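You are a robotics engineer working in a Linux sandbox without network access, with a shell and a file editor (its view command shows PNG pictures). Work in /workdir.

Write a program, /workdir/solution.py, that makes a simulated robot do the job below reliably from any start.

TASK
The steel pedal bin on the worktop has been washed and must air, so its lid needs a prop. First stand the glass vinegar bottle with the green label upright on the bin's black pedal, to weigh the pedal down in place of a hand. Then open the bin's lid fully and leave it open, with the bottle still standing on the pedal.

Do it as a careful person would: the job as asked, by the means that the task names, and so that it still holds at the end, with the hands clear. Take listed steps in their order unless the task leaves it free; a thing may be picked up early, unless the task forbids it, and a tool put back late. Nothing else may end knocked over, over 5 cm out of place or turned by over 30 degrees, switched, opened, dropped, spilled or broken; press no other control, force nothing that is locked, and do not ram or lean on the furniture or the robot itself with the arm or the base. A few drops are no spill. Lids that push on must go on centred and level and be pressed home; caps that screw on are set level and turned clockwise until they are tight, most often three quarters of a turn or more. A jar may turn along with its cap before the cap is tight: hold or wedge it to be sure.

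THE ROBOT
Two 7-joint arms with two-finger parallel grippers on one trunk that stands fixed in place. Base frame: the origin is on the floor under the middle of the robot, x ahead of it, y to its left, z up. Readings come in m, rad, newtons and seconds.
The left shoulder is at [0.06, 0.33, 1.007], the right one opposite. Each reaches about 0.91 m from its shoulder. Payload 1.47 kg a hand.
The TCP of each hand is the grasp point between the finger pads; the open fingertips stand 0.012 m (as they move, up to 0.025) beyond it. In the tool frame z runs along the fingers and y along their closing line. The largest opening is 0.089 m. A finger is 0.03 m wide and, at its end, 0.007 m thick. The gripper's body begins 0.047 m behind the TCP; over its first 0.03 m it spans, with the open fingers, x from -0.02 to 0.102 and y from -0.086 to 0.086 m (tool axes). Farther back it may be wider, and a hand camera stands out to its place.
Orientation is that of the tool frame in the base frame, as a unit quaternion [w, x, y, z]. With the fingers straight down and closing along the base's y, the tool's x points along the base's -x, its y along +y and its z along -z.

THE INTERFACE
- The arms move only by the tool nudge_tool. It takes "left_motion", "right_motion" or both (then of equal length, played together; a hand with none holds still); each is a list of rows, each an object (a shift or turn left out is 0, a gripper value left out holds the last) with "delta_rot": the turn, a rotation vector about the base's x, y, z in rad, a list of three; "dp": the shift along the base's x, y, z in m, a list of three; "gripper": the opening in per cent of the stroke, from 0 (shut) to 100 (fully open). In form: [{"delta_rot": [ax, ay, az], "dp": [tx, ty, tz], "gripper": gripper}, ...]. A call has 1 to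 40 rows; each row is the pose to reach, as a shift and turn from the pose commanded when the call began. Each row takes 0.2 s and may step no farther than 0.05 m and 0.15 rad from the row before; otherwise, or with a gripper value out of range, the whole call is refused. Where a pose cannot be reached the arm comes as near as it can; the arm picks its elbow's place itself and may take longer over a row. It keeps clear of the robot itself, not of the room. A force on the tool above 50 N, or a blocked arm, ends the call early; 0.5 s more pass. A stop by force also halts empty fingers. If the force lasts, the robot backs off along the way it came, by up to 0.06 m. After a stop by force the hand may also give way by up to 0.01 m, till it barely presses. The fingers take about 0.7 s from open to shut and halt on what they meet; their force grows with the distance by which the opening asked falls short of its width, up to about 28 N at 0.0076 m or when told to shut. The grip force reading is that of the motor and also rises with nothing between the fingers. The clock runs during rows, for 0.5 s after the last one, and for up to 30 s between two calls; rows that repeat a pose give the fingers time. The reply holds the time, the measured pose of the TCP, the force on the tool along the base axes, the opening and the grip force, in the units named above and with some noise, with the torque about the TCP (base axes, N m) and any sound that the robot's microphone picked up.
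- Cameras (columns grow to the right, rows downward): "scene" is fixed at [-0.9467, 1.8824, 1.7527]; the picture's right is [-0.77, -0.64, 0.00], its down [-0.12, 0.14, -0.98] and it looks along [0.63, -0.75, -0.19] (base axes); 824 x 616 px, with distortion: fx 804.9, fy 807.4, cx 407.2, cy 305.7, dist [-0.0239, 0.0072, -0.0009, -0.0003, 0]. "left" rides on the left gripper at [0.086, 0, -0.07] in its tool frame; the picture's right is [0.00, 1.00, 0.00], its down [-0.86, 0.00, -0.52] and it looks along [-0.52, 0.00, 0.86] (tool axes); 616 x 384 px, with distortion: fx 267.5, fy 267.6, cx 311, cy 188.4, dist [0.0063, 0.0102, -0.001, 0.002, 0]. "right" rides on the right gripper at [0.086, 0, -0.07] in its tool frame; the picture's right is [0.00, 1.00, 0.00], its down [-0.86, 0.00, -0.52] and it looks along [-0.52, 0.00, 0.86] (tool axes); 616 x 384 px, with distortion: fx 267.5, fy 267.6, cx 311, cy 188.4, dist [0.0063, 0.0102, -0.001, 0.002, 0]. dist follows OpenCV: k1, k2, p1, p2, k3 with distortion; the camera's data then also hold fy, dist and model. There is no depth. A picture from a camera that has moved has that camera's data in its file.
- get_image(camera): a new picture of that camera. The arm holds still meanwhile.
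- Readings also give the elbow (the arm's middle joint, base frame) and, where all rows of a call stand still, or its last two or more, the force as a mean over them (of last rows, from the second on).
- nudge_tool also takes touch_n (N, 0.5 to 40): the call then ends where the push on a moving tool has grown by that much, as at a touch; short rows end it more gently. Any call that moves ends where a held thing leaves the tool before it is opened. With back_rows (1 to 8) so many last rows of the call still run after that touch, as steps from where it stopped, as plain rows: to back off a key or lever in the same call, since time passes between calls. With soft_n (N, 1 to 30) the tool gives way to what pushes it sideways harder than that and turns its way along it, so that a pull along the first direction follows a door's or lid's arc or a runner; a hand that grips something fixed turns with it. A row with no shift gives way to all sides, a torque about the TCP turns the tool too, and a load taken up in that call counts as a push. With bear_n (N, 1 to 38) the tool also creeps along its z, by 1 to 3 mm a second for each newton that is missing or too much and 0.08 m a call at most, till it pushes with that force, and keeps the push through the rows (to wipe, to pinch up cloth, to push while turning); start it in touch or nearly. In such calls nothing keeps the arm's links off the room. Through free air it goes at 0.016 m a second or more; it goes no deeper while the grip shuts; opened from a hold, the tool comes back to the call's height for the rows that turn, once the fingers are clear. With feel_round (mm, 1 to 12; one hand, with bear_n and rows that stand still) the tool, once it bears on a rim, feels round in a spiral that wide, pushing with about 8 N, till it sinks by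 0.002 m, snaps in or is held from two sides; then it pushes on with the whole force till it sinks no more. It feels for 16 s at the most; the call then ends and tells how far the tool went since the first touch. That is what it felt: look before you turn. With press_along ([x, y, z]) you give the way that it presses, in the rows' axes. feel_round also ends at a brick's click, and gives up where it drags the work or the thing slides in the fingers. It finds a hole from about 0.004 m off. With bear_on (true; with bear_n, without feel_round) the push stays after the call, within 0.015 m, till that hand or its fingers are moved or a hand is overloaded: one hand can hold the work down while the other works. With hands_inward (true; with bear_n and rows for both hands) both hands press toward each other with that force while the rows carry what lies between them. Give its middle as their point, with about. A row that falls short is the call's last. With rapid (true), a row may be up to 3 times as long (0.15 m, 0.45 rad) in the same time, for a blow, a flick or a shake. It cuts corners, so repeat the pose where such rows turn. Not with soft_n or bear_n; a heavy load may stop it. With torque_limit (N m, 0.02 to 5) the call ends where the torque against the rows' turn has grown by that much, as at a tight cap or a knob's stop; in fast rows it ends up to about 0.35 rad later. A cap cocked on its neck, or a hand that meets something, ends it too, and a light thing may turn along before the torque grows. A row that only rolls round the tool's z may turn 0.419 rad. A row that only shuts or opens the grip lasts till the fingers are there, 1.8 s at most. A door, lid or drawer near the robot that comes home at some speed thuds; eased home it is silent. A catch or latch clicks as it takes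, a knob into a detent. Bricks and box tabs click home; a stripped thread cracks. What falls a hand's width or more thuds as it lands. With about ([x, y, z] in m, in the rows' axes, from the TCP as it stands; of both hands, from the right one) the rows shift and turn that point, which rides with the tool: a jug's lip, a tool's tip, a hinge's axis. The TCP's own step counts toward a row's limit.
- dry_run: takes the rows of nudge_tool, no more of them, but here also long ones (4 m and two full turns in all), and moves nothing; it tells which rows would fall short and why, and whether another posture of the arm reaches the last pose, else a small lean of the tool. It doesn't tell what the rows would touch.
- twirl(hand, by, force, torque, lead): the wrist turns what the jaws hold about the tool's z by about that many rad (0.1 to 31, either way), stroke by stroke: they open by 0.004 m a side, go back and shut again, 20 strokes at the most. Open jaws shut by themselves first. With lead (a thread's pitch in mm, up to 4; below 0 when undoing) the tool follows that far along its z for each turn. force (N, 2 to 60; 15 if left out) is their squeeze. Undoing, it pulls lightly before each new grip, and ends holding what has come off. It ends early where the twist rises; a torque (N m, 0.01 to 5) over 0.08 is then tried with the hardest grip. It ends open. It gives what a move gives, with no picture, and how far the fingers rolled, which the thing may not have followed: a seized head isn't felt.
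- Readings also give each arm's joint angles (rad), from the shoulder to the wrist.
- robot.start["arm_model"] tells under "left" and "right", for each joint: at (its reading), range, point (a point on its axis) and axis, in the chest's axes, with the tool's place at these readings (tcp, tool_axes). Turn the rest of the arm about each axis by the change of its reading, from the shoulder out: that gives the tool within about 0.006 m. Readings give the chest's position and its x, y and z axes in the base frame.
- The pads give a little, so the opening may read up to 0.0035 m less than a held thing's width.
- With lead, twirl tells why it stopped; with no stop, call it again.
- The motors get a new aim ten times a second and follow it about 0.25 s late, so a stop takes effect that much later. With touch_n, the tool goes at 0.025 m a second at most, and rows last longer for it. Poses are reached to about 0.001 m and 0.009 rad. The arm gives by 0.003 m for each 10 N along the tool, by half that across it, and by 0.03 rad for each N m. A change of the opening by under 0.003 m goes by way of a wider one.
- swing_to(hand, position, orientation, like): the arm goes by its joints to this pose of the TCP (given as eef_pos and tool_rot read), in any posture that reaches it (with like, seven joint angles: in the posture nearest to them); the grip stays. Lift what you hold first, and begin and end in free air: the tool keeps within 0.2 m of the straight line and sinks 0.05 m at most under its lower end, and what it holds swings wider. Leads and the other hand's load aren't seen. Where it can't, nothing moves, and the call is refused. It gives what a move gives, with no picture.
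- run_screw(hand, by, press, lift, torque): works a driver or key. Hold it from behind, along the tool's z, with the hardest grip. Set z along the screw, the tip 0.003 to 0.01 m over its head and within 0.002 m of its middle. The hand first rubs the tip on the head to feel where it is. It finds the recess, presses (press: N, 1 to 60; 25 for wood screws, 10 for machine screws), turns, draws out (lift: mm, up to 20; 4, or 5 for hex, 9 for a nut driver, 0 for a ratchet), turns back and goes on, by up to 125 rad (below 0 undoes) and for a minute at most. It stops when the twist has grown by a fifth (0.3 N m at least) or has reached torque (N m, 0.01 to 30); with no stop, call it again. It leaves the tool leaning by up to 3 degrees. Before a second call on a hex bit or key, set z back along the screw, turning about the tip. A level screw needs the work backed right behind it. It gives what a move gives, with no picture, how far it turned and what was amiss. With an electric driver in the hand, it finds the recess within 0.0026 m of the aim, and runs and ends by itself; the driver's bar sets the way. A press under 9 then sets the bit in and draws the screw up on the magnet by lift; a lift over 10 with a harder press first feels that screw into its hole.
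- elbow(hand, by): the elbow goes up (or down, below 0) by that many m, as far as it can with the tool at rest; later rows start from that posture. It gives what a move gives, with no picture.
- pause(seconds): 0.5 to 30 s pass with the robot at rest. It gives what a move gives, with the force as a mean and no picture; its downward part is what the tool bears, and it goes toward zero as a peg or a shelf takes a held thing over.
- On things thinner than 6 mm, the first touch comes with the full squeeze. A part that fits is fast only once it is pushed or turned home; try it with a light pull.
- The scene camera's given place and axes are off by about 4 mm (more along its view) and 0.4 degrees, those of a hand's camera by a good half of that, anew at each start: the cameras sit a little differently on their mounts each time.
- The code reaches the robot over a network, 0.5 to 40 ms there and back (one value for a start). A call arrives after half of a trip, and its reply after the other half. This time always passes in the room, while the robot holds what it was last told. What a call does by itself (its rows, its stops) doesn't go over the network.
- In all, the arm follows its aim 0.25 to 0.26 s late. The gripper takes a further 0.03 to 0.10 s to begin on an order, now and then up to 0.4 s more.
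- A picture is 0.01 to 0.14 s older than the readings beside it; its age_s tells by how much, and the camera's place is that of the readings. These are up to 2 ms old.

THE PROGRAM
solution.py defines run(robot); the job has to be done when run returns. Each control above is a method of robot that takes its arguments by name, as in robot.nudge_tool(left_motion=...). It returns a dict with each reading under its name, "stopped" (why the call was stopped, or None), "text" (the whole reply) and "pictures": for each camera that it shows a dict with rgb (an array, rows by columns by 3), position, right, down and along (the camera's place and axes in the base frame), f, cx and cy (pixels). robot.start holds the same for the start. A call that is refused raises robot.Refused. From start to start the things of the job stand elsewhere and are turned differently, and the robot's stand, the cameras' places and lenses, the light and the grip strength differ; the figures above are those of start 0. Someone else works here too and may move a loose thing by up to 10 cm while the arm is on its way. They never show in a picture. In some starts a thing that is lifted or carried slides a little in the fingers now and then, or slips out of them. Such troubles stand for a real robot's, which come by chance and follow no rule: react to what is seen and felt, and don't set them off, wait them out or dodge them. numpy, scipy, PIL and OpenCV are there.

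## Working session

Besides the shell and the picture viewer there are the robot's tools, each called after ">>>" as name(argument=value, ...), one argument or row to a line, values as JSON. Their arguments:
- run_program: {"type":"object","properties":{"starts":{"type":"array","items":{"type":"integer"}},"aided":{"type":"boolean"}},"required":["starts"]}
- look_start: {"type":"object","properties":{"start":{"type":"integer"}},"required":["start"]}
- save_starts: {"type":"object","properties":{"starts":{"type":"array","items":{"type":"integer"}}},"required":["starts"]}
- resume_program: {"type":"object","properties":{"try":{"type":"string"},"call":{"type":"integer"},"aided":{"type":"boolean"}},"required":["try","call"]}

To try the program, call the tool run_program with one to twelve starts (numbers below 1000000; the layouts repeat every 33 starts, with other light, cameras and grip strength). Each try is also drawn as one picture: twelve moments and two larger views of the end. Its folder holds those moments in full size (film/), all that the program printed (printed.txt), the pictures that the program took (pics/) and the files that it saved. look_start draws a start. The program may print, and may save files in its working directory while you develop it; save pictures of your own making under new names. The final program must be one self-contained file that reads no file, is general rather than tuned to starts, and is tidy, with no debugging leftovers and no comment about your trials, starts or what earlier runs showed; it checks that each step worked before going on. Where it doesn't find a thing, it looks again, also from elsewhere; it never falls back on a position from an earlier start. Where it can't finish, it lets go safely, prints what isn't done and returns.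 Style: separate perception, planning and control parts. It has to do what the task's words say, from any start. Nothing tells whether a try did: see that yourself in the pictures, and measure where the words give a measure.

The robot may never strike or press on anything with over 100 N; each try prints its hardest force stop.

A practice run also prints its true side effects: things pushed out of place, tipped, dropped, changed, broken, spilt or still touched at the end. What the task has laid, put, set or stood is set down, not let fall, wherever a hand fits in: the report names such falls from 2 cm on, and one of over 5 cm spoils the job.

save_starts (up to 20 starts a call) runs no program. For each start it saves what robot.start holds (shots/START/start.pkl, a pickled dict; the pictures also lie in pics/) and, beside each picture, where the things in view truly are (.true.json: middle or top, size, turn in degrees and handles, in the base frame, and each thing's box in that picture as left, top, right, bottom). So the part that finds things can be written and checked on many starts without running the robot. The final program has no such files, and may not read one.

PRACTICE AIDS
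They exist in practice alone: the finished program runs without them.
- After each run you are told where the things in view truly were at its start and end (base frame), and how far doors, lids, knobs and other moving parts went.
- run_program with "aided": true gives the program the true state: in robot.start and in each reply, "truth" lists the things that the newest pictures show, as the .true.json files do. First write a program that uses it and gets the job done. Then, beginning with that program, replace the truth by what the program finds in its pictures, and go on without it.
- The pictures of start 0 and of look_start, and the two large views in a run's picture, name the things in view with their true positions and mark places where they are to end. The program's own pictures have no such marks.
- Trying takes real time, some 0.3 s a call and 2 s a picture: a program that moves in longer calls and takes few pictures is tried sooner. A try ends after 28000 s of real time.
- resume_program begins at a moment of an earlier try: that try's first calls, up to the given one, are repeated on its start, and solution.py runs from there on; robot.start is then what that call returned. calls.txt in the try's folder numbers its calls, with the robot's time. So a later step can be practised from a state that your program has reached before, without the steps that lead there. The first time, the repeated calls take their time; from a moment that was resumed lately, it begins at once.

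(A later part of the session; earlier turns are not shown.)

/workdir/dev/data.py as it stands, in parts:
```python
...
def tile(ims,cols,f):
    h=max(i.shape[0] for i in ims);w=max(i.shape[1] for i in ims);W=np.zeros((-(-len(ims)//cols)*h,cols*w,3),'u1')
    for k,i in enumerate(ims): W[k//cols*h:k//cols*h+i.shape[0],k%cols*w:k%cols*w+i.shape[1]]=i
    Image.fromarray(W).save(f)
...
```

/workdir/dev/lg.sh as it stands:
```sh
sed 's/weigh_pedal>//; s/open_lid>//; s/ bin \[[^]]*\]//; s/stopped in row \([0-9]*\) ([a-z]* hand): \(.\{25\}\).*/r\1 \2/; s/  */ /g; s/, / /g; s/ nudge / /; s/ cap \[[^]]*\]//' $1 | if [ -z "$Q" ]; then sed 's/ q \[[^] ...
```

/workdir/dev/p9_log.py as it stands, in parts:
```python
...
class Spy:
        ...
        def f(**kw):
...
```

>>> run_program(
  starts=[1012,1014,1015,1016,1017,1018,1019,1020,1021,1022],
  aided=true,
)

```text
start 1012: the program ran to its end; ended at 145 s after 45 calls; force stops 0; side effects: none; picture: runs/017_start1012/film.png
truly, at the start (base frame, m): condiment bottle middle [0.596, 0.48, 1.03], turned -65.0 degrees; pedal middle [0.382, 0.523, 0.953], turned to -0.0 degrees (shut 0.0, open 6.0); pedal bin lid middle [0.487, 0.629, 1.277], turned to -0.0 degrees (shut 0.0, open 94.0); pedal bin middle [0.488, 0.629, 1.086], turned -45.0 degrees; fork middle [0.368, 0.898, 0.925], turned 123.0 degrees
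truly, at the end (base frame, m): condiment bottle middle [0.382, 0.502, 1.046], turned -96.0 degrees; pedal middle [0.383, 0.524, 0.925], turned to 6.5 degrees (shut 0.0, open 6.0); pedal bin lid middle [0.593, 0.734, 1.388], turned to 94.0 degrees (shut 0.0, open 94.0); lid middle [0.373, 0.493, 1.156], turned -96.0 degrees
truly, parts that move: pedal turns from 0 (shut) to 6 (open) degrees: -0 at the start, -0 to 6.5 on the way, 6.5 at the end; pedal bin lid turns from 0 (shut) to 94 (open) degrees: -0 at the start, -0 to 94 on the way, 94 at the end; middle drawer slides from 0 (shut) to 380 (open) mm: 0 at the start, 0 to 0 on the way, 0 at the end; plate cupboard door turns from 0 (shut) to 92 (open) degrees: 0 at the start, 0 to 0 on the way, 0 at the end
Done: the bottle stands on the pedal and the lid is fully open.
45 calls; cpu 25 B [0.1652 0.0156 0.132 ] tilt 7 cap [0.1779 0.0156 0.242 ] bin [0.488 0.63 ] lid 94.0

start 1014: the program ran to its end; ended at 149 s after 47 calls; force stops 0; side effects: none; picture: runs/017_start1014/film.png
truly, at the start (base frame, m): condiment bottle middle [0.438, 0.669, 1.03], turned -3.0 degrees; pedal middle [0.05, 0.69, 0.953], turned to -0.0 degrees (shut 0.0, open 6.0); pedal bin lid middle [0.05, 0.839, 1.277], turned to -0.0 degrees (shut 0.0, open 94.0); lid middle [0.438, 0.669, 1.141], turned -3.0 degrees
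truly, at the end (base frame, m): condiment bottle middle [0.074, 0.677, 1.046], turned -12.0 degrees; pedal middle [0.05, 0.691, 0.925], turned to 6.5 degrees (shut 0.0, open 6.0); pedal bin lid middle [0.05, 0.988, 1.388], turned to 94.0 degrees (shut 0.0, open 94.0); lid middle [0.074, 0.664, 1.156], turned -12.0 degrees
truly, parts that move: pedal turns from 0 (shut) to 6 (open) degrees: -0 at the start, -0 to 6.5 on the way, 6.5 at the end; pedal bin lid turns from 0 (shut) to 94 (open) degrees: -0 at the start, -0 to 94 on the way, 94 at the end; middle drawer slides from 0 (shut) to 380 (open) mm: 0 at the start, 0 to 0 on the way, 0 at the end; plate cupboard door turns from 0 (shut) to 92 (open) degrees: 0 at the start, 0 to 0 on the way, 0 at the end
Done: the bottle stands on the pedal and the lid is fully open.
47 calls; cpu 25 B [0.163 0.024 0.132] tilt 7 cap [0.176 0.024 0.242] bin [0.05 0.84] lid 94.0

start 1015: the program ran to its end; ended at 174 s after 51 calls; force stops 0; side effects: none; picture: runs/017_start1015/film.png
truly, at the start (base frame, m): condiment bottle middle [0.809, -0.129, 1.03], turned -31.0 degrees; pedal middle [0.488, 0.064, 0.953], turned to -0.0 degrees (shut 0.0, open 6.0); pedal bin lid middle [0.593, 0.169, 1.277], turned to -0.0 degrees (shut 0.0, open 94.0); fork middle [0.474, 0.438, 0.925], turned 123.0 degrees; pedal bin middle [0.594, 0.17, 1.086], turned -45.0 degrees
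truly, at the end (base frame, m): condiment bottle middle [0.494, 0.038, 1.046], turned 1.0 degrees; pedal middle [0.489, 0.065, 0.925], turned to 6.5 degrees (shut 0.0, open 6.0); pedal bin lid middle [0.699, 0.274, 1.388], turned to 94.0 degrees (shut 0.0, open 94.0); lid middle [0.485, 0.029, 1.156], turned 1.0 degrees
truly, parts that move: pedal turns from 0 (shut) to 6 (open) degrees: -0 at the start, -0 to 6.5 on the way, 6.5 at the end; pedal bin lid turns from 0 (shut) to 94 (open) degrees: -0 at the start, -0 to 94 on the way, 94 at the end; middle drawer slides from 0 (shut) to 380 (open) mm: 0 at the start, 0 to 0 on the way, 0 at the end; plate cupboard door turns from 0 (shut) to 92 (open) degrees: 0 at the start, 0 to 0 on the way, 0 at the end
Done: the bottle stands on the pedal and the lid is fully open.
51 calls; cpu 30 B [0.1638 0.0226 0.132 ] tilt 7 cap [0.1765 0.0226 0.242 ] bin [0.594 0.17 ] lid 94.0

start 1016: the program ran to its end; ended at 152 s after 47 calls; force stops 0; side effects: none; picture: runs/017_start1016/film.png
truly, at the start (base frame, m): condiment bottle middle [0.194, -0.677, 1.03], turned 36.0 degrees; pedal middle [0.523, -0.382, 0.953], turned to -0.0 degrees (shut 0.0, open 6.0); pedal bin lid middle [0.629, -0.487, 1.277], turned to -0.0 degrees (shut 0.0, open 94.0); lid middle [0.194, -0.677, 1.141], turned 36.0 degrees; pedal bin middle [0.629, -0.488, 1.086], turned -135.0 degrees
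truly, at the end (base frame, m): condiment bottle middle [0.502, -0.381, 1.046], turned 58.0 degrees; pedal middle [0.524, -0.383, 0.925], turned to 6.5 degrees (shut 0.0, open 6.0); pedal bin lid middle [0.734, -0.593, 1.388], turned to 94.0 degrees (shut 0.0, open 94.0); lid middle [0.493, -0.372, 1.156], turned 58.0 degrees
truly, parts that move: pedal turns from 0 (shut) to 6 (open) degrees: -0 at the start, -0 to 6.5 on the way, 6.5 at the end; pedal bin lid turns from 0 (shut) to 94 (open) degrees: -0 at the start, -0 to 94 on the way, 94 at the end; plate cupboard door turns from 0 (shut) to 92 (open) degrees: 0 at the start, 0 to 0 on the way, 0 at the end
Done: the bottle stands on the pedal and the lid is fully open.
47 calls; cpu 25 B [0.1659 0.0148 0.132 ] tilt 7 cap [0.1787 0.0148 0.242 ] bin [ 0.63  -0.488] lid 94.0

start 1017: the program ran to its end; ended at 156 s after 48 calls; force stops 0; side effects: none; picture: runs/017_start1017/film.png
truly, at the start (base frame, m): condiment bottle middle [0.31, -0.763, 1.03], turned -45.0 degrees; pedal middle [0.382, -0.523, 0.953], turned to -0.0 degrees (shut 0.0, open 6.0); pedal bin lid middle [0.487, -0.629, 1.277], turned to -0.0 degrees (shut 0.0, open 94.0); pedal bin middle [0.488, -0.629, 1.086], turned -135.0 degrees; lid middle [0.31, -0.763, 1.141], turned -45.0 degrees
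truly, at the end (base frame, m): condiment bottle middle [0.358, -0.527, 1.046], turned -46.0 degrees; pedal middle [0.383, -0.524, 0.925], turned to 6.5 degrees (shut 0.0, open 6.0); pedal bin lid middle [0.593, -0.734, 1.388], turned to 94.0 degrees (shut 0.0, open 94.0); lid middle [0.35, -0.518, 1.156], turned -46.0 degrees
truly, parts that move: pedal turns from 0 (shut) to 6 (open) degrees: -0 at the start, -0 to 6.5 on the way, 6.5 at the end; pedal bin lid turns from 0 (shut) to 94 (open) degrees: -0 at the start, -0 to 94 on the way, 94 at the end; plate cupboard door turns from 0 (shut) to 92 (open) degrees: 0 at the start, 0 to 0 on the way, 0 at the end
Done: the bottle stands on the pedal and the lid is fully open.
48 calls; cpu 22 B [0.1645 0.0191 0.132 ] tilt 7 cap [0.1765 0.0184 0.242 ] bin [ 0.488 -0.63 ] lid 94.0

start 1018: the program ran to its end; ended at 146 s after 45 calls; force stops 0; side effects: none; picture: runs/017_start1018/film.png
truly, at the start (base frame, m): condiment bottle middle [0.269, 0.745, 1.03], turned -18.0 degrees; pedal middle [0.0, 0.64, 0.953], turned to -0.0 degrees (shut 0.0, open 6.0); pedal bin lid middle [0.0, 0.789, 1.277], turned to -0.0 degrees (shut 0.0, open 94.0); lid middle [0.269, 0.745, 1.141], turned -18.0 degrees
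truly, at the end (base frame, m): condiment bottle middle [0.013, 0.625, 1.046], turned -39.0 degrees; pedal middle [0.0, 0.641, 0.925], turned to 6.5 degrees (shut 0.0, open 6.0); pedal bin lid middle [0.0, 0.938, 1.388], turned to 94.0 degrees (shut 0.0, open 94.0); lid middle [0.013, 0.612, 1.156], turned -39.0 degrees
truly, parts that move: pedal turns from 0 (shut) to 6 (open) degrees: -0 at the start, -0 to 6.5 on the way, 6.5 at the end; pedal bin lid turns from 0 (shut) to 94 (open) degrees: -0 at the start, -0 to 94 on the way, 94 at the end; middle drawer slides from 0 (shut) to 380 (open) mm: 0 at the start, 0 to 0 on the way, 0 at the end; plate cupboard door turns from 0 (shut) to 92 (open) degrees: 0 at the start, 0 to 0 on the way, 0 at the end
Done: the bottle stands on the pedal and the lid is fully open.
45 calls; cpu 25 B [0.165 0.013 0.132] tilt 7 cap [0.178 0.013 0.242] bin [0.   0.79] lid 94.0

start 1019: the program ran to its end; ended at 142 s after 47 calls; force stops 0; side effects: none; picture: runs/017_start1019/film.png
truly, at the start (base frame, m): condiment bottle middle [0.68, 0.257, 1.03], turned 119.0 degrees; pedal middle [0.453, 0.453, 0.953], turned to -0.0 degrees (shut 0.0, open 6.0); pedal bin lid middle [0.558, 0.558, 1.277], turned to -0.0 degrees (shut 0.0, open 94.0); lid middle [0.68, 0.257, 1.141], turned 119.0 degrees; pedal bin middle [0.559, 0.559, 1.086], turned -45.0 degrees
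truly, at the end (base frame, m): condiment bottle middle [0.45, 0.433, 1.046], turned 122.0 degrees; pedal middle [0.453, 0.453, 0.925], turned to 6.5 degrees (shut 0.0, open 6.0); pedal bin lid middle [0.663, 0.663, 1.388], turned to 94.0 degrees (shut 0.0, open 94.0); lid middle [0.441, 0.424, 1.156], turned 122.0 degrees
truly, parts that move: pedal turns from 0 (shut) to 6 (open) degrees: -0 at the start, -0 to 6.5 on the way, 6.5 at the end; pedal bin lid turns from 0 (shut) to 94 (open) degrees: -0 at the start, -0 to 94 on the way, 94 at the end; middle drawer slides from 0 (shut) to 380 (open) mm: 0 at the start, 0 to 0 on the way, 0 at the end; plate cupboard door turns from 0 (shut) to 92 (open) degrees: 0 at the start, 0 to 0 on the way, 0 at the end
Done: the bottle stands on the pedal and the lid is fully open.
47 calls; cpu 23 B [0.1659 0.012  0.132 ] tilt 7 cap [0.1787 0.012  0.242 ] bin [0.559 0.559] lid 94.0

start 1020: the program ran to its end; ended at 162 s after 49 calls; force stops 0; side effects: none; picture: runs/017_start1020/film.png
truly, at the start (base frame, m): condiment bottle middle [0.825, -0.152, 1.03], turned -12.0 degrees; pedal middle [0.523, 0.099, 0.953], turned to -0.0 degrees (shut 0.0, open 6.0); pedal bin lid middle [0.629, 0.204, 1.277], turned to -0.0 degrees (shut 0.0, open 94.0); fork middle [0.509, 0.474, 0.925], turned 123.0 degrees; pedal bin middle [0.629, 0.205, 1.086], turned -45.0 degrees
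truly, at the end (base frame, m): condiment bottle middle [0.525, 0.077, 1.046], turned 18.0 degrees; pedal middle [0.524, 0.1, 0.925], turned to 6.5 degrees (shut 0.0, open 6.0); pedal bin lid middle [0.734, 0.31, 1.388], turned to 94.0 degrees (shut 0.0, open 94.0); lid middle [0.516, 0.068, 1.156], turned 18.0 degrees
truly, parts that move: pedal turns from 0 (shut) to 6 (open) degrees: -0 at the start, -0 to 6.5 on the way, 6.5 at the end; pedal bin lid turns from 0 (shut) to 94 (open) degrees: -0 at the start, -0 to 94 on the way, 94 at the end; middle drawer slides from 0 (shut) to 380 (open) mm: 0 at the start, 0 to 0 on the way, 0 at the end; plate cupboard door turns from 0 (shut) to 92 (open) degrees: 0 at the start, 0 to 0 on the way, 0 at the end
Done: the bottle stands on the pedal and the lid is fully open.
49 calls; cpu 30 B [0.1645 0.0163 0.132 ] tilt 7 cap [0.1772 0.0163 0.242 ] bin [0.63  0.205] lid 94.0

start 1021: the program ran to its end; ended at 140 s after 44 calls; force stops 0; side effects: none; picture: runs/017_start1021/film.png
truly, at the start (base frame, m): condiment bottle middle [0.524, 0.243, 1.03], turned 129.0 degrees; pedal middle [0.44, 0.6, 0.953], turned to -0.0 degrees (shut 0.0, open 6.0); pedal bin lid middle [0.589, 0.6, 1.277], turned to -0.0 degrees (shut 0.0, open 94.0); lid middle [0.524, 0.243, 1.141], turned 129.0 degrees; pedal bin middle [0.59, 0.6, 1.086], turned -90.0 degrees
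truly, at the end (base frame, m): condiment bottle middle [0.425, 0.583, 1.046], turned 141.0 degrees; pedal middle [0.441, 0.6, 0.925], turned to 6.5 degrees (shut 0.0, open 6.0); pedal bin lid middle [0.738, 0.6, 1.388], turned to 94.0 degrees (shut 0.0, open 94.0); lid middle [0.413, 0.583, 1.156], turned 141.0 degrees
truly, parts that move: pedal turns from 0 (shut) to 6 (open) degrees: -0 at the start, -0 to 6.5 on the way, 6.5 at the end; pedal bin lid turns from 0 (shut) to 94 (open) degrees: -0 at the start, -0 to 94 on the way, 94 at the end; middle drawer slides from 0 (shut) to 380 (open) mm: 0 at the start, 0 to 0 on the way, 0 at the end; plate cupboard door turns from 0 (shut) to 92 (open) degrees: 0 at the start, 0 to 0 on the way, 0 at the end
Done: the bottle stands on the pedal and the lid is fully open.
44 calls; cpu 24 B [0.165 0.017 0.132] tilt 7 cap [0.177 0.017 0.242] bin [0.59 0.6 ] lid 94.0

start 1022: the program ran to its end; ended at 138 s after 47 calls; force stops 0; side effects: none; picture: runs/017_start1022/film.png
truly, at the start (base frame, m): condiment bottle middle [0.363, -0.67, 1.03], turned -123.0 degrees; pedal middle [0.453, -0.453, 0.953], turned to -0.0 degrees (shut 0.0, open 6.0); pedal bin lid middle [0.558, -0.558, 1.277], turned to -0.0 degrees (shut 0.0, open 94.0); lid middle [0.363, -0.67, 1.141], turned -123.0 degrees; pedal bin middle [0.559, -0.559, 1.086], turned -135.0 degrees
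truly, at the end (base frame, m): condiment bottle middle [0.432, -0.45, 1.046], turned -124.0 degrees; pedal middle [0.454, -0.453, 0.925], turned to 6.5 degrees (shut 0.0, open 6.0); pedal bin lid middle [0.663, -0.663, 1.388], turned to 94.0 degrees (shut 0.0, open 94.0); lid middle [0.424, -0.441, 1.156], turned -124.0 degrees
truly, parts that move: pedal turns from 0 (shut) to 6 (open) degrees: -0 at the start, -0 to 6.5 on the way, 6.5 at the end; pedal bin lid turns from 0 (shut) to 94 (open) degrees: -0 at the start, -0 to 94 on the way, 94 at the end; middle drawer slides from 0 (shut) to 380 (open) mm: 0 at the start, 0 to 0 on the way, 0 at the end; plate cupboard door turns from 0 (shut) to 92 (open) degrees: 0 at the start, 0 to 0 on the way, 0 at the end
Done: the bottle stands on the pedal and the lid is fully open.
47 calls; cpu 23 B [0.1666 0.0127 0.132 ] tilt 7 cap [0.1787 0.012  0.242 ] bin [ 0.559 -0.559] lid 94.0
```

```bash
cd /workdir; cat > dev/mg.sh <<'EOF'
for d in "$@"; do echo -n "${d##*_start}:"; grep -h '  \.\.' $d/log.txt | grep -v "held\|slide\|plumb\|sight" | sed 's/ *\.\. */ /; s/place \[[^]]*\]/place/; s/\(track [0-9/]*\).*/\1/; s/fitbin/FB/; s/track/T/' | tr -d '\n' | sed 's/  */ /g'; echo; done
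EOF
bash dev/mg.sh runs/017*
```

```text
1012: place [65.6 34.7] FB 98/162 yaw [34. 17.1] FB 87/130 yaw [26.3 13.7] fb 34/39 58/80 fb 37/39 39/50 fb 36/40 43/52 fb 33/41 37/50 moved? 21 here 31 T 32/72 T 51/72 T 66/87 fb 39/40 31/44 stands [0.1518 0.0167 0.044 ] gap 0.002 T 77/117 lid [93. 78.] [86.8 25.7] fb 37/38 60/80 fb 37/38 60/80 end [0.1505 0.017 0.0419]
1014: place [74.3 40.7] FB 78/150 yaw [27.6 13.8] FB 72/118 yaw [20.2 12.3] fb 35/39 61/80 fb 34/39 41/53 fb 32/39 37/50 fb 23/40 34/50 moved? 74 here 68 T 29/78 T 44/72 T 58/89 fb 36/40 31/44 stands [0.1524 0.0229 0.0445] gap 0.0035 T 69/117 lid [92. 77.] [72.9 34.3] fb 33/39 56/80 fb 33/39 56/80 end [0.1492 0.0231 0.0426]
1015: place [97.1 36.3] FB 107/166 yaw [18.6 15.1] place [110.3 42.8] FB 102/168 yaw [29.3 15. ] FB 84/140 yaw [21. 13.8] fb 15/40 14/80 fb 10/38 14/80 fb 15/18 48/77 fb 37/39 36/50 fb 35/39 37/52 fb 32/40 37/52 moved? 21 here 68 T 33/69 T 47/71 T 59/89 fb 38/40 33/44 stands [0.1518 0.0221 0.0445] gap 0.0016 T 64/103 lid [95. 41.] [106.4 44.5] fb 36/38 58/80 fb 36/38 58/80 end [0.1518 0.0224 0.0448]
1016: place [85.4 34.5] FB 101/162 yaw [32.7 15.8] FB 86/133 yaw [26.6 12.5] fb 13/40 16/80 fb 37/39 66/80 fb 38/40 33/49 fb 37/39 38/50 fb 34/40 39/50 moved? 25 here 79 T 31/70 T 49/72 T 67/90 fb 37/40 26/42 stands [0.1545 0.0127 0.0445] gap -0.0044 T 74/115 lid [95. 75.] [99.1 51.8] fb 36/37 62/80 fb 36/37 62/80 end [0.1541 0.0122 0.045 ]
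1017: place [81.6 32.5] FB 81/149 yaw [32.6 16.2] FB 79/131 yaw [24.9 13.4] fb 13/40 17/80 fb 34/39 55/80 fb 36/39 60/80 fb 33/40 52/72 fb 32/39 52/70 moved? 25 here 71 T 23/62 T 43/77 T 56/93 fb 36/40 46/63 stands [0.1513 0.0169 0.0438] gap -0.0039 T 76/116 lid [96. 77.] [92.6 49.1] fb 34/38 53/80 fb 34/38 53/80 end [0.1515 0.0172 0.0443]
1018: place [76.3 31. ] FB 85/142 yaw [28.5 12.4] FB 83/129 yaw [22. 12.1] fb 35/39 52/80 fb 36/39 35/48 fb 36/40 37/52 fb 31/40 38/52 moved? 27 here 75 T 31/72 T 49/71 T 63/89 fb 38/40 29/43 stands [0.1516 0.0132 0.0433] gap -0.0012 T 73/117 lid [94. 33.] [97.5 37.6] fb 36/38 58/80 fb 36/38 58/80 end [0.1534 0.0123 0.0443]
1019: place [85.5 32.2] FB 75/139 yaw [30.6 13.9] FB 86/132 yaw [22.6 11.8] fb 35/38 56/80 fb 37/40 38/50 fb 34/40 36/50 fb 31/40 35/54 moved? 34 here 82 T 29/69 T 43/72 T 58/89 fb 38/40 25/43 stands [0.1525 0.0125 0.044 ] gap 0.0001 T 69/116 lid [92. 74.] [83.2 46.6] fb 36/38 61/80 fb 36/38 61/80 end [0.1537 0.0127 0.0447]
1020: place [67.7 35. ] FB 121/167 yaw [23.5 19.1] place [60.7 48.9] FB 100/171 yaw [29.7 18.1] FB 97/144 yaw [23.4 15.4] fb 36/39 62/80 fb 37/39 40/50 fb 37/39 38/52 fb 35/40 36/52 moved? 30 here 45 T 34/71 T 54/72 T 71/90 fb 38/40 30/44 stands [0.1519 0.0149 0.044 ] gap 0.002 T 71/116 lid [93. 69.] [90.2 43.4] fb 36/38 63/80 fb 36/38 63/80 end [0.149 0.0162 0.0407]
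1021: place [68. 29.7] FB 101/156 yaw [27. 11.8] FB 81/110 yaw [19.1 14. ] T 66/89 fb 35/38 57/80 fb 33/39 38/51 fb 36/40 36/52 fb 29/40 34/50 moved? 33 here 75 T 29/69 T 49/70 T 58/89 fb 36/39 32/43 stands [0.1514 0.0167 0.0436] gap 0.0011 T 65/117 lid [93. 71.] [99.1 42.2] fb 35/38 63/80 fb 35/38 63/80 end [0.1541 0.0177 0.0451]
1022: place [101.7 32.4] FB 112/164 yaw [35. 18.4] FB 90/134 yaw [26. 12.8] fb 35/39 60/80 fb 37/39 39/52 fb 36/39 35/50 fb 31/41 36/50 moved? 20 here 85 T 32/70 T 52/72 T 70/90 fb 38/40 28/43 stands [0.1537 0.0128 0.0444] gap 0.0041 T 74/116 lid [93. 54.] [106.4 32.2] fb 36/38 65/80 fb 36/38 65/80 end [0.1534 0.013 0.0446]
```

>>> run_program(
  starts=[2000,2001,2002,2003,2004,2005,2006,2007,2008,2009,2010,2011],
)

```text
start 2000: the program ran to its end; ended at 148 s after 49 calls; force stops 0; side effects: none; picture: runs/018_start2000/film.png
truly, at the start (base frame, m): condiment bottle middle [0.815, 0.344, 1.03], turned 34.0 degrees; pedal middle [0.453, 0.523, 0.953], turned to -0.0 degrees (shut 0.0, open 6.0); pedal bin lid middle [0.558, 0.629, 1.277], turned to -0.0 degrees (shut 0.0, open 94.0); pedal bin middle [0.559, 0.629, 1.086], turned -45.0 degrees
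truly, at the end (base frame, m): condiment bottle middle [0.455, 0.5, 1.046], turned 63.0 degrees; pedal middle [0.453, 0.524, 0.925], turned to 6.5 degrees (shut 0.0, open 6.0); pedal bin lid middle [0.663, 0.734, 1.388], turned to 94.0 degrees (shut 0.0, open 94.0); lid middle [0.446, 0.491, 1.156], turned 63.0 degrees
truly, parts that move: pedal turns from 0 (shut) to 6 (open) degrees: -0 at the start, -0 to 6.5 on the way, 6.5 at the end; pedal bin lid turns from 0 (shut) to 94 (open) degrees: -0 at the start, -0 to 94 on the way, 94 at the end; middle drawer slides from 0 (shut) to 380 (open) mm: 0 at the start, 0 to 0 on the way, 0 at the end; plate cupboard door turns from 0 (shut) to 92 (open) degrees: 0 at the start, 0 to 0 on the way, 0 at the end
Done: the bottle stands on the pedal and the lid is fully open.
49 calls; cpu 25

start 2001: the program ran to its end; ended at 145 s after 45 calls; force stops 0; side effects: none; picture: runs/018_start2001/film.png
truly, at the start (base frame, m): condiment bottle middle [0.848, 0.202, 1.03], turned 115.0 degrees; pedal middle [0.523, 0.382, 0.953], turned to -0.0 degrees (shut 0.0, open 6.0); pedal bin lid middle [0.629, 0.487, 1.277], turned to -0.0 degrees (shut 0.0, open 94.0); pedal bin middle [0.629, 0.488, 1.086], turned -45.0 degrees
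truly, at the end (base frame, m): condiment bottle middle [0.525, 0.36, 1.046], turned 140.0 degrees; pedal middle [0.524, 0.383, 0.925], turned to 6.5 degrees (shut 0.0, open 6.0); pedal bin lid middle [0.734, 0.593, 1.388], turned to 94.0 degrees (shut 0.0, open 94.0); lid middle [0.516, 0.351, 1.156], turned 140.0 degrees
truly, parts that move: pedal turns from 0 (shut) to 6 (open) degrees: -0 at the start, -0 to 6.5 on the way, 6.5 at the end; pedal bin lid turns from 0 (shut) to 94 (open) degrees: -0 at the start, -0 to 94 on the way, 94 at the end; middle drawer slides from 0 (shut) to 380 (open) mm: 0 at the start, 0 to 0 on the way, 0 at the end; plate cupboard door turns from 0 (shut) to 92 (open) degrees: 0 at the start, 0 to 0 on the way, 0 at the end
Done: the bottle stands on the pedal and the lid is fully open.
45 calls; cpu 27

start 2002: the program ran to its end; ended at 151 s after 45 calls; force stops 0; side effects: none; picture: runs/018_start2002/film.png
truly, at the start (base frame, m): condiment bottle middle [0.596, 0.48, 1.03], turned -65.0 degrees; pedal middle [0.382, 0.523, 0.953], turned to -0.0 degrees (shut 0.0, open 6.0); pedal bin lid middle [0.487, 0.629, 1.277], turned to -0.0 degrees (shut 0.0, open 94.0); pedal bin middle [0.488, 0.629, 1.086], turned -45.0 degrees; fork middle [0.368, 0.898, 0.925], turned 123.0 degrees
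truly, at the end (base frame, m): condiment bottle middle [0.382, 0.502, 1.046], turned -84.0 degrees; pedal middle [0.383, 0.524, 0.925], turned to 6.5 degrees (shut 0.0, open 6.0); pedal bin lid middle [0.593, 0.734, 1.388], turned to 94.0 degrees (shut 0.0, open 94.0); lid middle [0.373, 0.493, 1.156], turned -84.0 degrees
truly, parts that move: pedal turns from 0 (shut) to 6 (open) degrees: -0 at the start, -0 to 6.5 on the way, 6.5 at the end; pedal bin lid turns from 0 (shut) to 94 (open) degrees: -0 at the start, -0 to 94 on the way, 94 at the end; middle drawer slides from 0 (shut) to 380 (open) mm: 0 at the start, 0 to 0 on the way, 0 at the end; plate cupboard door turns from 0 (shut) to 92 (open) degrees: 0 at the start, 0 to 0 on the way, 0 at the end
Done: the bottle stands on the pedal and the lid is fully open.
45 calls; cpu 27

start 2003: the program ran to its end; ended at 160 s after 49 calls; force stops 0; side effects: none; picture: runs/018_start2003/film.png
truly, at the start (base frame, m): condiment bottle middle [0.357, 0.19, 1.03], turned -79.0 degrees; pedal middle [0.24, 0.6, 0.953], turned to -0.0 degrees (shut 0.0, open 6.0); pedal bin lid middle [0.389, 0.6, 1.277], turned to -0.0 degrees (shut 0.0, open 94.0); lid middle [0.357, 0.19, 1.141], turned -79.0 degrees; skimmer middle [0.49, 0.25, 0.923], turned -92.0 degrees; deep fryer plug middle [0.59, -0.496, 1.044], turned -180.0 degrees; pedal bin middle [0.39, 0.6, 1.086], turned -90.0 degrees; deep fryer heat dial middle [0.598, -0.215, 1.004], turned to 270.0 degrees (shut 270.0, open 0.0); sheet of paper towel middle [0.505, -0.11, 0.914]; raw fish steak middle [0.627, 0.363, 0.933], turned -65.0 degrees; raw fish steak middle [0.629, 0.3, 0.93], turned -18.0 degrees; raw fish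 steak middle [0.628, 0.237, 0.931], turned 29.0 degrees
truly, at the end (base frame, m): condiment bottle middle [0.226, 0.582, 1.046], turned 27.0 degrees; pedal middle [0.241, 0.6, 0.925], turned to 6.5 degrees (shut 0.0, open 6.0); pedal bin lid middle [0.538, 0.6, 1.388], turned to 94.0 degrees (shut 0.0, open 94.0); lid middle [0.213, 0.582, 1.156], turned 27.0 degrees; deep fryer plug middle [0.59, -0.496, 1.044], turned -180.0 degrees; deep fryer heat dial middle [0.598, -0.215, 1.004], turned to 270.0 degrees (shut 270.0, open 0.0); sheet of paper towel middle [0.505, -0.11, 0.914]
truly, parts that move: pedal turns from 0 (shut) to 6 (open) degrees: -0 at the start, -0 to 6.5 on the way, 6.5 at the end; pedal bin lid turns from 0 (shut) to 94 (open) degrees: -0 at the start, -0 to 94 on the way, 94 at the end; deep fryer heat dial turns from 270 (shut) to 0 (open) degrees: 270 at the start, 270 to 270 on the way, 270 at the end; middle drawer slides from 0 (shut) to 380 (open) mm: 0 at the start, 0 to 0 on the way, 0 at the end; plate cupboard door turns from 0 (shut) to 92 (open) degrees: 0 at the start, 0 to 0 on the way, 0 at the end
Done: the bottle stands on the pedal and the lid is fully open.
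49 calls; cpu 24

start 2004: the program ran to its end; ended at 156 s after 49 calls; force stops 0; side effects: none; picture: runs/018_start2004/film.png
truly, at the start (base frame, m): condiment bottle middle [0.438, 0.669, 1.03], turned -3.0 degrees; pedal middle [0.05, 0.69, 0.953], turned to -0.0 degrees (shut 0.0, open 6.0); pedal bin lid middle [0.05, 0.839, 1.277], turned to -0.0 degrees (shut 0.0, open 94.0); lid middle [0.438, 0.669, 1.141], turned -3.0 degrees
truly, at the end (base frame, m): condiment bottle middle [0.068, 0.675, 1.046], turned -12.0 degrees; pedal middle [0.05, 0.691, 0.925], turned to 6.5 degrees (shut 0.0, open 6.0); pedal bin lid middle [0.05, 0.988, 1.388], turned to 94.0 degrees (shut 0.0, open 94.0); lid middle [0.068, 0.663, 1.156], turned -12.0 degrees
truly, parts that move: pedal turns from 0 (shut) to 6 (open) degrees: -0 at the start, -0 to 6.5 on the way, 6.5 at the end; pedal bin lid turns from 0 (shut) to 94 (open) degrees: -0 at the start, -0 to 94 on the way, 94 at the end; middle drawer slides from 0 (shut) to 380 (open) mm: 0 at the start, 0 to 0 on the way, 0 at the end; plate cupboard door turns from 0 (shut) to 92 (open) degrees: 0 at the start, 0 to 0 on the way, 0 at the end
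Done: the bottle stands on the pedal and the lid is fully open.
49 calls; cpu 27

start 2005: the program ran to its end; ended at 153 s after 46 calls; force stops 0; side effects: none; picture: runs/018_start2005/film.png
truly, at the start (base frame, m): condiment bottle middle [0.809, -0.129, 1.03], turned -31.0 degrees; pedal middle [0.488, 0.064, 0.953], turned to -0.0 degrees (shut 0.0, open 6.0); pedal bin lid middle [0.593, 0.169, 1.277], turned to -0.0 degrees (shut 0.0, open 94.0); fork middle [0.474, 0.438, 0.925], turned 123.0 degrees; pedal bin middle [0.594, 0.17, 1.086], turned -45.0 degrees
truly, at the end (base frame, m): condiment bottle middle [0.49, 0.041, 1.046], turned -15.0 degrees; pedal middle [0.489, 0.065, 0.925], turned to 6.5 degrees (shut 0.0, open 6.0); pedal bin lid middle [0.699, 0.274, 1.388], turned to 94.0 degrees (shut 0.0, open 94.0); lid middle [0.481, 0.032, 1.156], turned -15.0 degrees
truly, parts that move: pedal turns from 0 (shut) to 6 (open) degrees: -0 at the start, -0 to 6.5 on the way, 6.5 at the end; pedal bin lid turns from 0 (shut) to 94 (open) degrees: -0 at the start, -0 to 94 on the way, 94 at the end; middle drawer slides from 0 (shut) to 380 (open) mm: 0 at the start, 0 to 0 on the way, 0 at the end; plate cupboard door turns from 0 (shut) to 92 (open) degrees: 0 at the start, 0 to 0 on the way, 0 at the end
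Done: the bottle stands on the pedal and the lid is fully open.
46 calls; cpu 26

start 2006: the program ran to its end; ended at 149 s after 46 calls; force stops 0; side effects: none; picture: runs/018_start2006/film.png
truly, at the start (base frame, m): condiment bottle middle [0.194, -0.677, 1.03], turned 36.0 degrees; pedal middle [0.523, -0.382, 0.953], turned to -0.0 degrees (shut 0.0, open 6.0); pedal bin lid middle [0.629, -0.487, 1.277], turned to -0.0 degrees (shut 0.0, open 94.0); lid middle [0.194, -0.677, 1.141], turned 36.0 degrees; pedal bin middle [0.629, -0.488, 1.086], turned -135.0 degrees
truly, at the end (base frame, m): condiment bottle middle [0.502, -0.381, 1.046], turned 56.0 degrees; pedal middle [0.524, -0.383, 0.925], turned to 6.5 degrees (shut 0.0, open 6.0); pedal bin lid middle [0.734, -0.593, 1.388], turned to 94.0 degrees (shut 0.0, open 94.0); lid middle [0.493, -0.372, 1.156], turned 56.0 degrees
truly, parts that move: pedal turns from 0 (shut) to 6 (open) degrees: -0 at the start, -0 to 6.5 on the way, 6.5 at the end; pedal bin lid turns from 0 (shut) to 94 (open) degrees: -0 at the start, -0 to 94 on the way, 94 at the end; plate cupboard door turns from 0 (shut) to 92 (open) degrees: 0 at the start, 0 to 0 on the way, 0 at the end
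Done: the bottle stands on the pedal and the lid is fully open.
46 calls; cpu 28

start 2007: the program ran to its end; ended at 150 s after 45 calls; force stops 0; side effects: none; picture: runs/018_start2007/film.png
truly, at the start (base frame, m): condiment bottle middle [0.31, -0.763, 1.03], turned -45.0 degrees; pedal middle [0.382, -0.523, 0.953], turned to -0.0 degrees (shut 0.0, open 6.0); pedal bin lid middle [0.487, -0.629, 1.277], turned to -0.0 degrees (shut 0.0, open 94.0); pedal bin middle [0.488, -0.629, 1.086], turned -135.0 degrees; lid middle [0.31, -0.763, 1.141], turned -45.0 degrees
truly, at the end (base frame, m): condiment bottle middle [0.357, -0.529, 1.046], turned -56.0 degrees; pedal middle [0.383, -0.524, 0.925], turned to 6.5 degrees (shut 0.0, open 6.0); pedal bin lid middle [0.593, -0.734, 1.388], turned to 94.0 degrees (shut 0.0, open 94.0); lid middle [0.348, -0.52, 1.156], turned -56.0 degrees
truly, parts that move: pedal turns from 0 (shut) to 6 (open) degrees: -0 at the start, -0 to 6.5 on the way, 6.5 at the end; pedal bin lid turns from 0 (shut) to 94 (open) degrees: -0 at the start, -0 to 94 on the way, 94 at the end; plate cupboard door turns from 0 (shut) to 92 (open) degrees: 0 at the start, 0 to 0 on the way, 0 at the end
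Done: the bottle stands on the pedal and the lid is fully open.
45 calls; cpu 29

start 2008: the program ran to its end; ended at 152 s after 46 calls; force stops 0; side effects: none; picture: runs/018_start2008/film.png
truly, at the start (base frame, m): condiment bottle middle [0.269, 0.745, 1.03], turned -18.0 degrees; pedal middle [0.0, 0.64, 0.953], turned to -0.0 degrees (shut 0.0, open 6.0); pedal bin lid middle [0.0, 0.789, 1.277], turned to -0.0 degrees (shut 0.0, open 94.0); lid middle [0.269, 0.745, 1.141], turned -18.0 degrees
truly, at the end (base frame, m): condiment bottle middle [0.016, 0.625, 1.046], turned -51.0 degrees; pedal middle [0.0, 0.641, 0.925], turned to 6.5 degrees (shut 0.0, open 6.0); pedal bin lid middle [0.0, 0.938, 1.388], turned to 94.0 degrees (shut 0.0, open 94.0); lid middle [0.016, 0.612, 1.156], turned -51.0 degrees
truly, parts that move: pedal turns from 0 (shut) to 6 (open) degrees: -0 at the start, -0 to 6.5 on the way, 6.5 at the end; pedal bin lid turns from 0 (shut) to 94 (open) degrees: -0 at the start, -0 to 94 on the way, 94 at the end; middle drawer slides from 0 (shut) to 380 (open) mm: 0 at the start, 0 to 0 on the way, 0 at the end; plate cupboard door turns from 0 (shut) to 92 (open) degrees: 0 at the start, 0 to 0 on the way, 0 at the end
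Done: the bottle stands on the pedal and the lid is fully open.
46 calls; cpu 31

start 2009: the program ran to its end; ended at 140 s after 46 calls; force stops 0; side effects: none; picture: runs/018_start2009/film.png
truly, at the start (base frame, m): condiment bottle middle [0.68, 0.257, 1.03], turned 119.0 degrees; pedal middle [0.453, 0.453, 0.953], turned to -0.0 degrees (shut 0.0, open 6.0); pedal bin lid middle [0.558, 0.558, 1.277], turned to -0.0 degrees (shut 0.0, open 94.0); lid middle [0.68, 0.257, 1.141], turned 119.0 degrees; pedal bin middle [0.559, 0.559, 1.086], turned -45.0 degrees
truly, at the end (base frame, m): condiment bottle middle [0.448, 0.434, 1.046], turned 121.0 degrees; pedal middle [0.453, 0.453, 0.925], turned to 6.5 degrees (shut 0.0, open 6.0); pedal bin lid middle [0.663, 0.663, 1.388], turned to 94.0 degrees (shut 0.0, open 94.0); lid middle [0.439, 0.425, 1.156], turned 121.0 degrees
truly, parts that move: pedal turns from 0 (shut) to 6 (open) degrees: -0 at the start, -0 to 6.5 on the way, 6.5 at the end; pedal bin lid turns from 0 (shut) to 94 (open) degrees: -0 at the start, -0 to 94 on the way, 94 at the end; middle drawer slides from 0 (shut) to 380 (open) mm: 0 at the start, 0 to 0 on the way, 0 at the end; plate cupboard door turns from 0 (shut) to 92 (open) degrees: 0 at the start, 0 to 0 on the way, 0 at the end
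Done: the bottle stands on the pedal and the lid is fully open.
46 calls; cpu 23

start 2010: the program ran to its end; ended at 167 s after 52 calls; force stops 0; side effects: none; picture: runs/018_start2010/film.png
truly, at the start (base frame, m): condiment bottle middle [0.825, -0.152, 1.03], turned -12.0 degrees; pedal middle [0.523, 0.099, 0.953], turned to -0.0 degrees (shut 0.0, open 6.0); pedal bin lid middle [0.629, 0.204, 1.277], turned to -0.0 degrees (shut 0.0, open 94.0); fork middle [0.509, 0.474, 0.925], turned 123.0 degrees; pedal bin middle [0.629, 0.205, 1.086], turned -45.0 degrees
truly, at the end (base frame, m): condiment bottle middle [0.521, 0.079, 1.046], turned 3.0 degrees; pedal middle [0.524, 0.1, 0.925], turned to 6.5 degrees (shut 0.0, open 6.0); pedal bin lid middle [0.734, 0.31, 1.388], turned to 94.0 degrees (shut 0.0, open 94.0); lid middle [0.512, 0.07, 1.156], turned 3.0 degrees
truly, parts that move: pedal turns from 0 (shut) to 6 (open) degrees: -0 at the start, -0 to 6.5 on the way, 6.5 at the end; pedal bin lid turns from 0 (shut) to 94 (open) degrees: -0 at the start, -0 to 94 on the way, 94 at the end; middle drawer slides from 0 (shut) to 380 (open) mm: 0 at the start, 0 to 0 on the way, 0 at the end; plate cupboard door turns from 0 (shut) to 92 (open) degrees: 0 at the start, 0 to 0 on the way, 0 at the end
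Done: the bottle stands on the pedal and the lid is fully open.
52 calls; cpu 27

start 2011: the program ran to its end; ended at 154 s after 48 calls; force stops 0; side effects: none; picture: runs/018_start2011/film.png
truly, at the start (base frame, m): condiment bottle middle [0.524, 0.243, 1.03], turned 129.0 degrees; pedal middle [0.44, 0.6, 0.953], turned to -0.0 degrees (shut 0.0, open 6.0); pedal bin lid middle [0.589, 0.6, 1.277], turned to -0.0 degrees (shut 0.0, open 94.0); lid middle [0.524, 0.243, 1.141], turned 129.0 degrees; pedal bin middle [0.59, 0.6, 1.086], turned -90.0 degrees
truly, at the end (base frame, m): condiment bottle middle [0.426, 0.581, 1.046], turned 155.0 degrees; pedal middle [0.441, 0.6, 0.925], turned to 6.5 degrees (shut 0.0, open 6.0); pedal bin lid middle [0.738, 0.6, 1.388], turned to 94.0 degrees (shut 0.0, open 94.0); lid middle [0.413, 0.581, 1.156], turned 155.0 degrees
truly, parts that move: pedal turns from 0 (shut) to 6 (open) degrees: -0 at the start, -0 to 6.5 on the way, 6.5 at the end; pedal bin lid turns from 0 (shut) to 94 (open) degrees: -0 at the start, -0 to 94 on the way, 94 at the end; middle drawer slides from 0 (shut) to 380 (open) mm: 0 at the start, 0 to 0 on the way, 0 at the end; plate cupboard door turns from 0 (shut) to 92 (open) degrees: 0 at the start, 0 to 0 on the way, 0 at the end
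Done: the bottle stands on the pedal and the lid is fully open.
48 calls; cpu 25
```

```bash
cd /workdir; cat > dev/stats.py <<'EOF'
import sys,re,numpy as np
np.set_printoptions(precision=1,suppress=True,linewidth=220)
from collections import defaultdict
D=defaultdict(list)
num=lambda s:[float(x) for x in re.findall(r'-?\d+\.?\d*(?:e-?\d+)?',s)]
for d in sys.argv[1:]:
    step='';nt=0;ny=0;ns=0;n=d.split('start')[-1]
    for l in open(d+'/log.txt'):
        if ' IMG ' in l: step=l.split()[3] if len(l.split())>3 else ''
        if '  ..' not in l: continue
        k=l.split()[1];v=num(l.split(k,1)[1])
        if k=='slide': D['slide'].append((abs(v[0]),n))
        if k=='held': D['held-'].append((v[0]/max(v[1],1),n))
        if k=='track': nt+=1;D['track- '+step+(str(nt) if 'watch' in step else '')].append((v[0]/max(v[1],1),n));D['track shift'].append((np.linalg.norm(v[2:]),n))
        if k=='fitbin': D['fitbin-'].append((v[0]/v[1],n))
        if k=='yaw': D['yaw- '+step].append((v[0],n));D['yawratio- '+step].append((v[0]/v[1],n))
        if k=='moved?': D['moved ratio'].append((v[0]/v[1] if v[0]>30 else 0,n))
        if k=='sight': ns+=1;D['sight%d'%min(ns,2)].append((np.linalg.norm(v),n))
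        if k=='stands' and v: D['stands'].append((v[0]*1000,n));D['side'].append((v[1]*1000,n))
        if k=='gap': D['gap'].append((abs(v[0])*1000,n))
        if k=='lid': D['lid-'].append((v[0],n));D['lidratio-'].append((v[2]/v[3],n))
        if k=='plumb': D['plumb'].append((np.linalg.norm(v),n))
        if k=='place': D['placeratio-'].append((v[3]/v[4],n))
        if k=='fb' and 'survey' not in step: D['fb green- '+step].append((v[0]/max(v[1],1),n));D['fb glass- '+step].append((v[2]/max(v[3],1),n))
for k,v in D.items():
    v=sorted(v,reverse='-' not in k);print('%-34s med %.2f worst'%(k,v[len(v)//2][0]),' '.join('%.2f(%s)'%x for x in v[:5]))
EOF
python3 dev/stats.py runs/01[678]*
```

```text
placeratio-                        med 2.33 worst 1.24(1020) 1.29(2003) 1.60(2002) 1.83(1014) 1.87(21)
fitbin-                            med 0.64 worst 0.48(2002) 0.52(20) 0.52(1014) 0.54(2009) 0.54(1019)
yaw- survey>survey_bin>look_at     med 29.30 worst 18.60(1015) 23.40(2008) 23.50(1020) 24.60(2011) 25.30(2010)
yawratio- survey>survey_bin>look_at med 1.96 worst 1.23(1020) 1.23(1015) 1.37(2005) 1.64(1020) 1.69(21)
yaw- survey>look_at                med 24.00 worst 19.10(1021) 19.10(2007) 19.70(2004) 20.20(1014) 21.00(1015)
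yawratio- survey>look_at           med 1.86 worst 1.35(2007) 1.36(1021) 1.44(2004) 1.52(1020) 1.52(1015)
fb green- weigh_pedal>pick>close_in med 0.90 worst 0.57(1014) 0.70(2009) 0.71(2004) 0.72(1021) 0.73(2006)
fb glass- weigh_pedal>pick>close_in med 0.73 worst 0.46(2002) 0.58(2001) 0.60(2004) 0.63(20) 0.63(2002)
sight1                             med 1.77 worst 8.16(21) 5.22(1016) 5.09(2003) 5.04(2010) 4.72(2005)
sight2                             med 0.65 worst 6.38(2001) 5.82(2010) 3.00(1014) 2.82(2002) 2.28(21)
moved ratio                        med 0.00 worst 1.09(2004) 1.09(1014) 0.84(2008) 0.70(2000) 0.69(2003)
held-                              med 0.68 worst 0.32(2001) 0.36(2001) 0.41(2005) 0.45(2001) 0.45(21)
slide                              med 0.38 worst 1.45(2001) 1.41(2002) 1.22(2009) 0.91(1021) 0.84(1019)
track- weigh_pedal>bring>watch1    med 0.44 worst 0.33(2003) 0.36(20) 0.37(2008) 0.37(1017) 0.37(1014)
track shift                        med 1.49 worst 7.59(2010) 6.75(2010) 6.20(2008) 5.72(2003) 5.72(2010)
plumb                              med 1.85 worst 4.11(1016) 3.78(1017) 3.12(1019) 2.95(1022) 2.72(1017)
track- weigh_pedal>bring>watch2    med 0.66 worst 0.42(1021) 0.46(2004) 0.46(2007) 0.53(2003) 0.56(2008)
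track- weigh_pedal                 med 0.69 worst 0.60(2008) 0.60(1017) 0.62(2003) 0.63(20) 0.65(1014)
fb green- weigh_pedal              med 0.95 worst 0.88(2002) 0.90(1014) 0.90(1017) 0.90(2004) 0.90(2001)
fb glass- weigh_pedal              med 0.70 worst 0.53(2005) 0.58(1019) 0.60(2006) 0.62(1016) 0.62(2009)
stands                             med 152.30 worst 154.50(1016) 154.40(2008) 154.00(2009) 153.70(1022) 152.90(2002)
side                               med 16.40 worst 22.90(1014) 22.20(21) 22.10(1015) 21.70(2007) 21.00(19)
gap                                med 1.60 worst 5.00(21) 4.40(1016) 4.20(2004) 4.10(1022) 3.90(1017)
track- open_lid>inspect>look_at    med 0.62 worst 0.51(2002) 0.56(1021) 0.57(2011) 0.58(2010) 0.59(1014)
lid-                               med 93.00 worst 91.00(2010) 92.00(1014) 92.00(1019) 92.00(19) 92.00(2008)
lidratio-                          med 2.27 worst 1.64(2010) 1.75(2002) 1.79(1019) 1.84(2009) 1.88(2008)
fb green- open_lid>inspect>look_at med 0.95 worst 0.85(1014) 0.85(1014) 0.86(2002) 0.86(2002) 0.87(2004)
fb glass- open_lid>inspect>look_at med 0.76 worst 0.65(2006) 0.65(2006) 0.66(1017) 0.66(1017) 0.70(1014)
track- survey>look_at              med 0.67 worst 0.63(2004) 0.67(2007) 0.74(1021)
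track- weigh_pedal>bring>watch3    med 0.70 worst 0.68(2004) 0.70(1021) 0.75(2007)
```

```bash
cd /workdir; for s in 2001 2010 2004; do echo == $s; dev/lg.sh runs/018_start$s/log.txt | grep "PLAN\|\.\." | sed 's/np.float64//g' | cut -c1-130 | tr -d '\n' | sed 's/  */ /g'; echo; done; ls runs/018_start2001/pics runs/018_start2004/pics | grep png | tr '\n' ' '
```

```text
== 2001
 .. place [0.63 0.49 0.914] [81.8 39. ] PLAN left cost 1.74 rise 0.00 dev 0.01 .. fitbin 89/146 .. yaw [30.1 16.7] PLAN left cost 0.80 rise 0.00 dev 0.04 .. fitbin 93/149 .. yaw [24.3 11.9] .. fb 14/21 48/67 PLAN left cost 2.82 rise 0.00 dev 0.04 Carry(pitch=(0.3490658503988659) pick_yaw=(0.3585213361796184) swivel=(0.41880376363088967 .. fb 38/40 2/2 .. sight [-1.9 -0.2 -1.5] .. fb 36/40 15/20 .. sight [ 5.6 2.4 -1.9] .. fb 33/40 15/26 .. sight [ 0.8253 0.3388 -0.1466] .. moved? 23 here 80 .. held 10/22 .. slide -0.3066 .. held 7/22 .. slide 0.0098 .. track 26/64 [-0.8 -2.1 0.4] .. plumb [ 0.1764 1.0946 -0.4952] .. held 8/22 .. slide 1.4501 .. track 47/64 [ 2.1 2. -3.6] .. track 57/65 [-0.5874 -0.1384 0.2291] .. fb 37/41 8/10 .. stands [0.1523 0.0176 0.044 ] PLAN left cost 0.47 rise 0.00 dev 0.11 Opening(skew=(0.0) first_pitch=(0.4363323129985824) last_pitch=(0.17453292519943295) lever .. gap -0.0012 PLAN left cost 0.08 rise 0.00 dev 0.01 .. track 74/117 [1.3668 1.1335 1.0431] .. lid [96. 81.] [88.6 45.3] .. fb 36/38 58/80 .. fb 36/38 58/80 .. end [0.1539 0.0168 0.0458]
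== 2010
 .. place [0.63 0.2 0.914] [93.8 41.9] PLAN left cost 1.38 rise 0.00 dev 0.01 .. fitbin 110/159 .. yaw [25.3 13.7] PLAN right cost 1.62 rise 0.00 dev 0.07 .. fitbin 94/154 .. yaw [25.2 14.2] .. fb 11/38 14/80 .. fb 13/38 16/80 PLAN left cost 0.80 rise 0.00 dev 0.01 .. fitbin 70/110 .. yaw [21.5 13. ] .. fb 33/40 61/80 PLAN left cost 0.03 rise 0.00 dev 0.02 PLAN right cost 2.23 rise 0.00 dev 0.21 Carry(pitch=(0.6981317007977318) pick_yaw=(0.4871707527020901) swivel=(0.316018911020465) .. fb 36/39 21/30 .. sight [-4.6 -1.6 -1.3] .. fb 38/40 27/36 .. sight [ 4.5 2.4 -2.8] .. fb 36/40 29/38 .. sight [ 1.7 1. -0.7] .. moved? 27 here 74 .. held 11/22 .. slide 0.3162 .. held 14/22 .. slide 0.4171 .. track 30/75 [-6.5 1.8 0.1] .. plumb [ 0.4967 0.9979 -0.5914] .. held 15/22 .. slide 0.3844 .. track 45/66 [ 2.3 2.4 -0. ] .. track 59/82 [-0.3 0.3 -5.7] .. fb 37/40 18/28 .. stands [0.1527 0.0098 0.0442] PLAN right cost 0.10 rise 0.00 dev 0.01 PLAN left cost 0.69 rise 0.00 dev 0.08 Opening(skew=(0.0) first_pitch=(0.4363323129985824) last_pitch=(-0.08726646259971647) leve .. gap -0.0008 PLAN left cost 0.81 rise 0.00 dev 0.01 .. track 68/118 [ 5.7 -4.4 2.4] .. lid [91. 66.] [73.7 45. ] .. fb 37/39 63/80 .. fb 37/39 63/80 .. end [0.1543 0.0085 0.0454]
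== 2004
 .. place [0.08 0.87 0.914] [70.2 31.5] PLAN left cost 2.04 rise 0.00 dev 0.02 .. fitbin 88/161 .. yaw [30.5 13.4] PLAN left cost 0.39 rise 0.00 dev 0.01 .. fitbin 74/118 .. yaw [19.7 13.7] .. track 62/98 [ 0.5356 -0.0709 0.3175] .. fb 35/39 63/80 PLAN left cost 1.55 rise 0.00 dev 0.03 Carry(pitch=(0.8726646259971648) pick_yaw=(1.7731713614991065) swivel=(-0.1887207790710459 .. fb 35/39 39/50 .. sight [-1. -3.3 -0.3] .. fb 34/40 39/50 .. sight [-0.0209 0.1608 -0.0757] .. fb 29/41 30/50 .. sight [-0.385 1.3331 -0.6491] .. moved? 73 here 67 .. held 15/22 .. slide 0.302 .. held 17/22 .. slide 0.7264 .. track 32/70 [ 1.8 -1.2 0. ] .. plumb [ 0.9841 0.0364 -0.8278] .. held 18/24 .. slide 0.5478 .. track 49/72 [ 0.2251 0.1577 -0.0118] .. track 62/90 [-0.0947 0.2981 -1.441 ] .. fb 36/40 30/43 .. stands [0.1512 0.0158 0.0437] PLAN left cost 0.61 rise 0.00 dev 0.01 Opening(skew=(0.2617993877991494) first_pitch=(0.4363323129985824) last_pitch=(0.174532925 .. gap -0.0042 PLAN left cost 0.07 rise 0.00 dev 0.01 .. track 73/117 [3.2 0.5 0.4] .. lid [95. 80.] [77.6 28.8] .. fb 34/39 57/80 .. fb 34/39 57/80 .. end [0.1534 0.0161 0.045 ]
000_left.png 000_right.png 000_scene.png 003_left.png 006_left.png 010_left.png 012_left.png 015_left.png 016_scene.png 021_left.png 024_left.png 027_left.png 038_left.png 057_left.png 058_scene.png 060_left.png 000_left.png 000_right.png 000_scene.png 003_left.png 006_left.png 010_left.png 014_left.png 017_left.png 018_scene.png 024_left.png 027_left.png 030_left.png 041_left.png 061_left.png 062_scene.png 064_left.png 
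```

```bash
cd /workdir/dev; python3 - <<'EOF'
from data import *
R='/workdir/runs/018_start'
fs=['2001/pics/010_left','2001/pics/021_left','2001/pics/024_left','2004/pics/017_left','2004/pics/018_scene','2004/pics/027_left']
import cv2
tile([cv2.resize(np.array(Image.open(R+f+'.png').convert('RGB')),(616,384) if 'scene' not in f else (514,384)) for f in fs],3,'/tmp/a.png')
EOF
```

```text
(no output)
```

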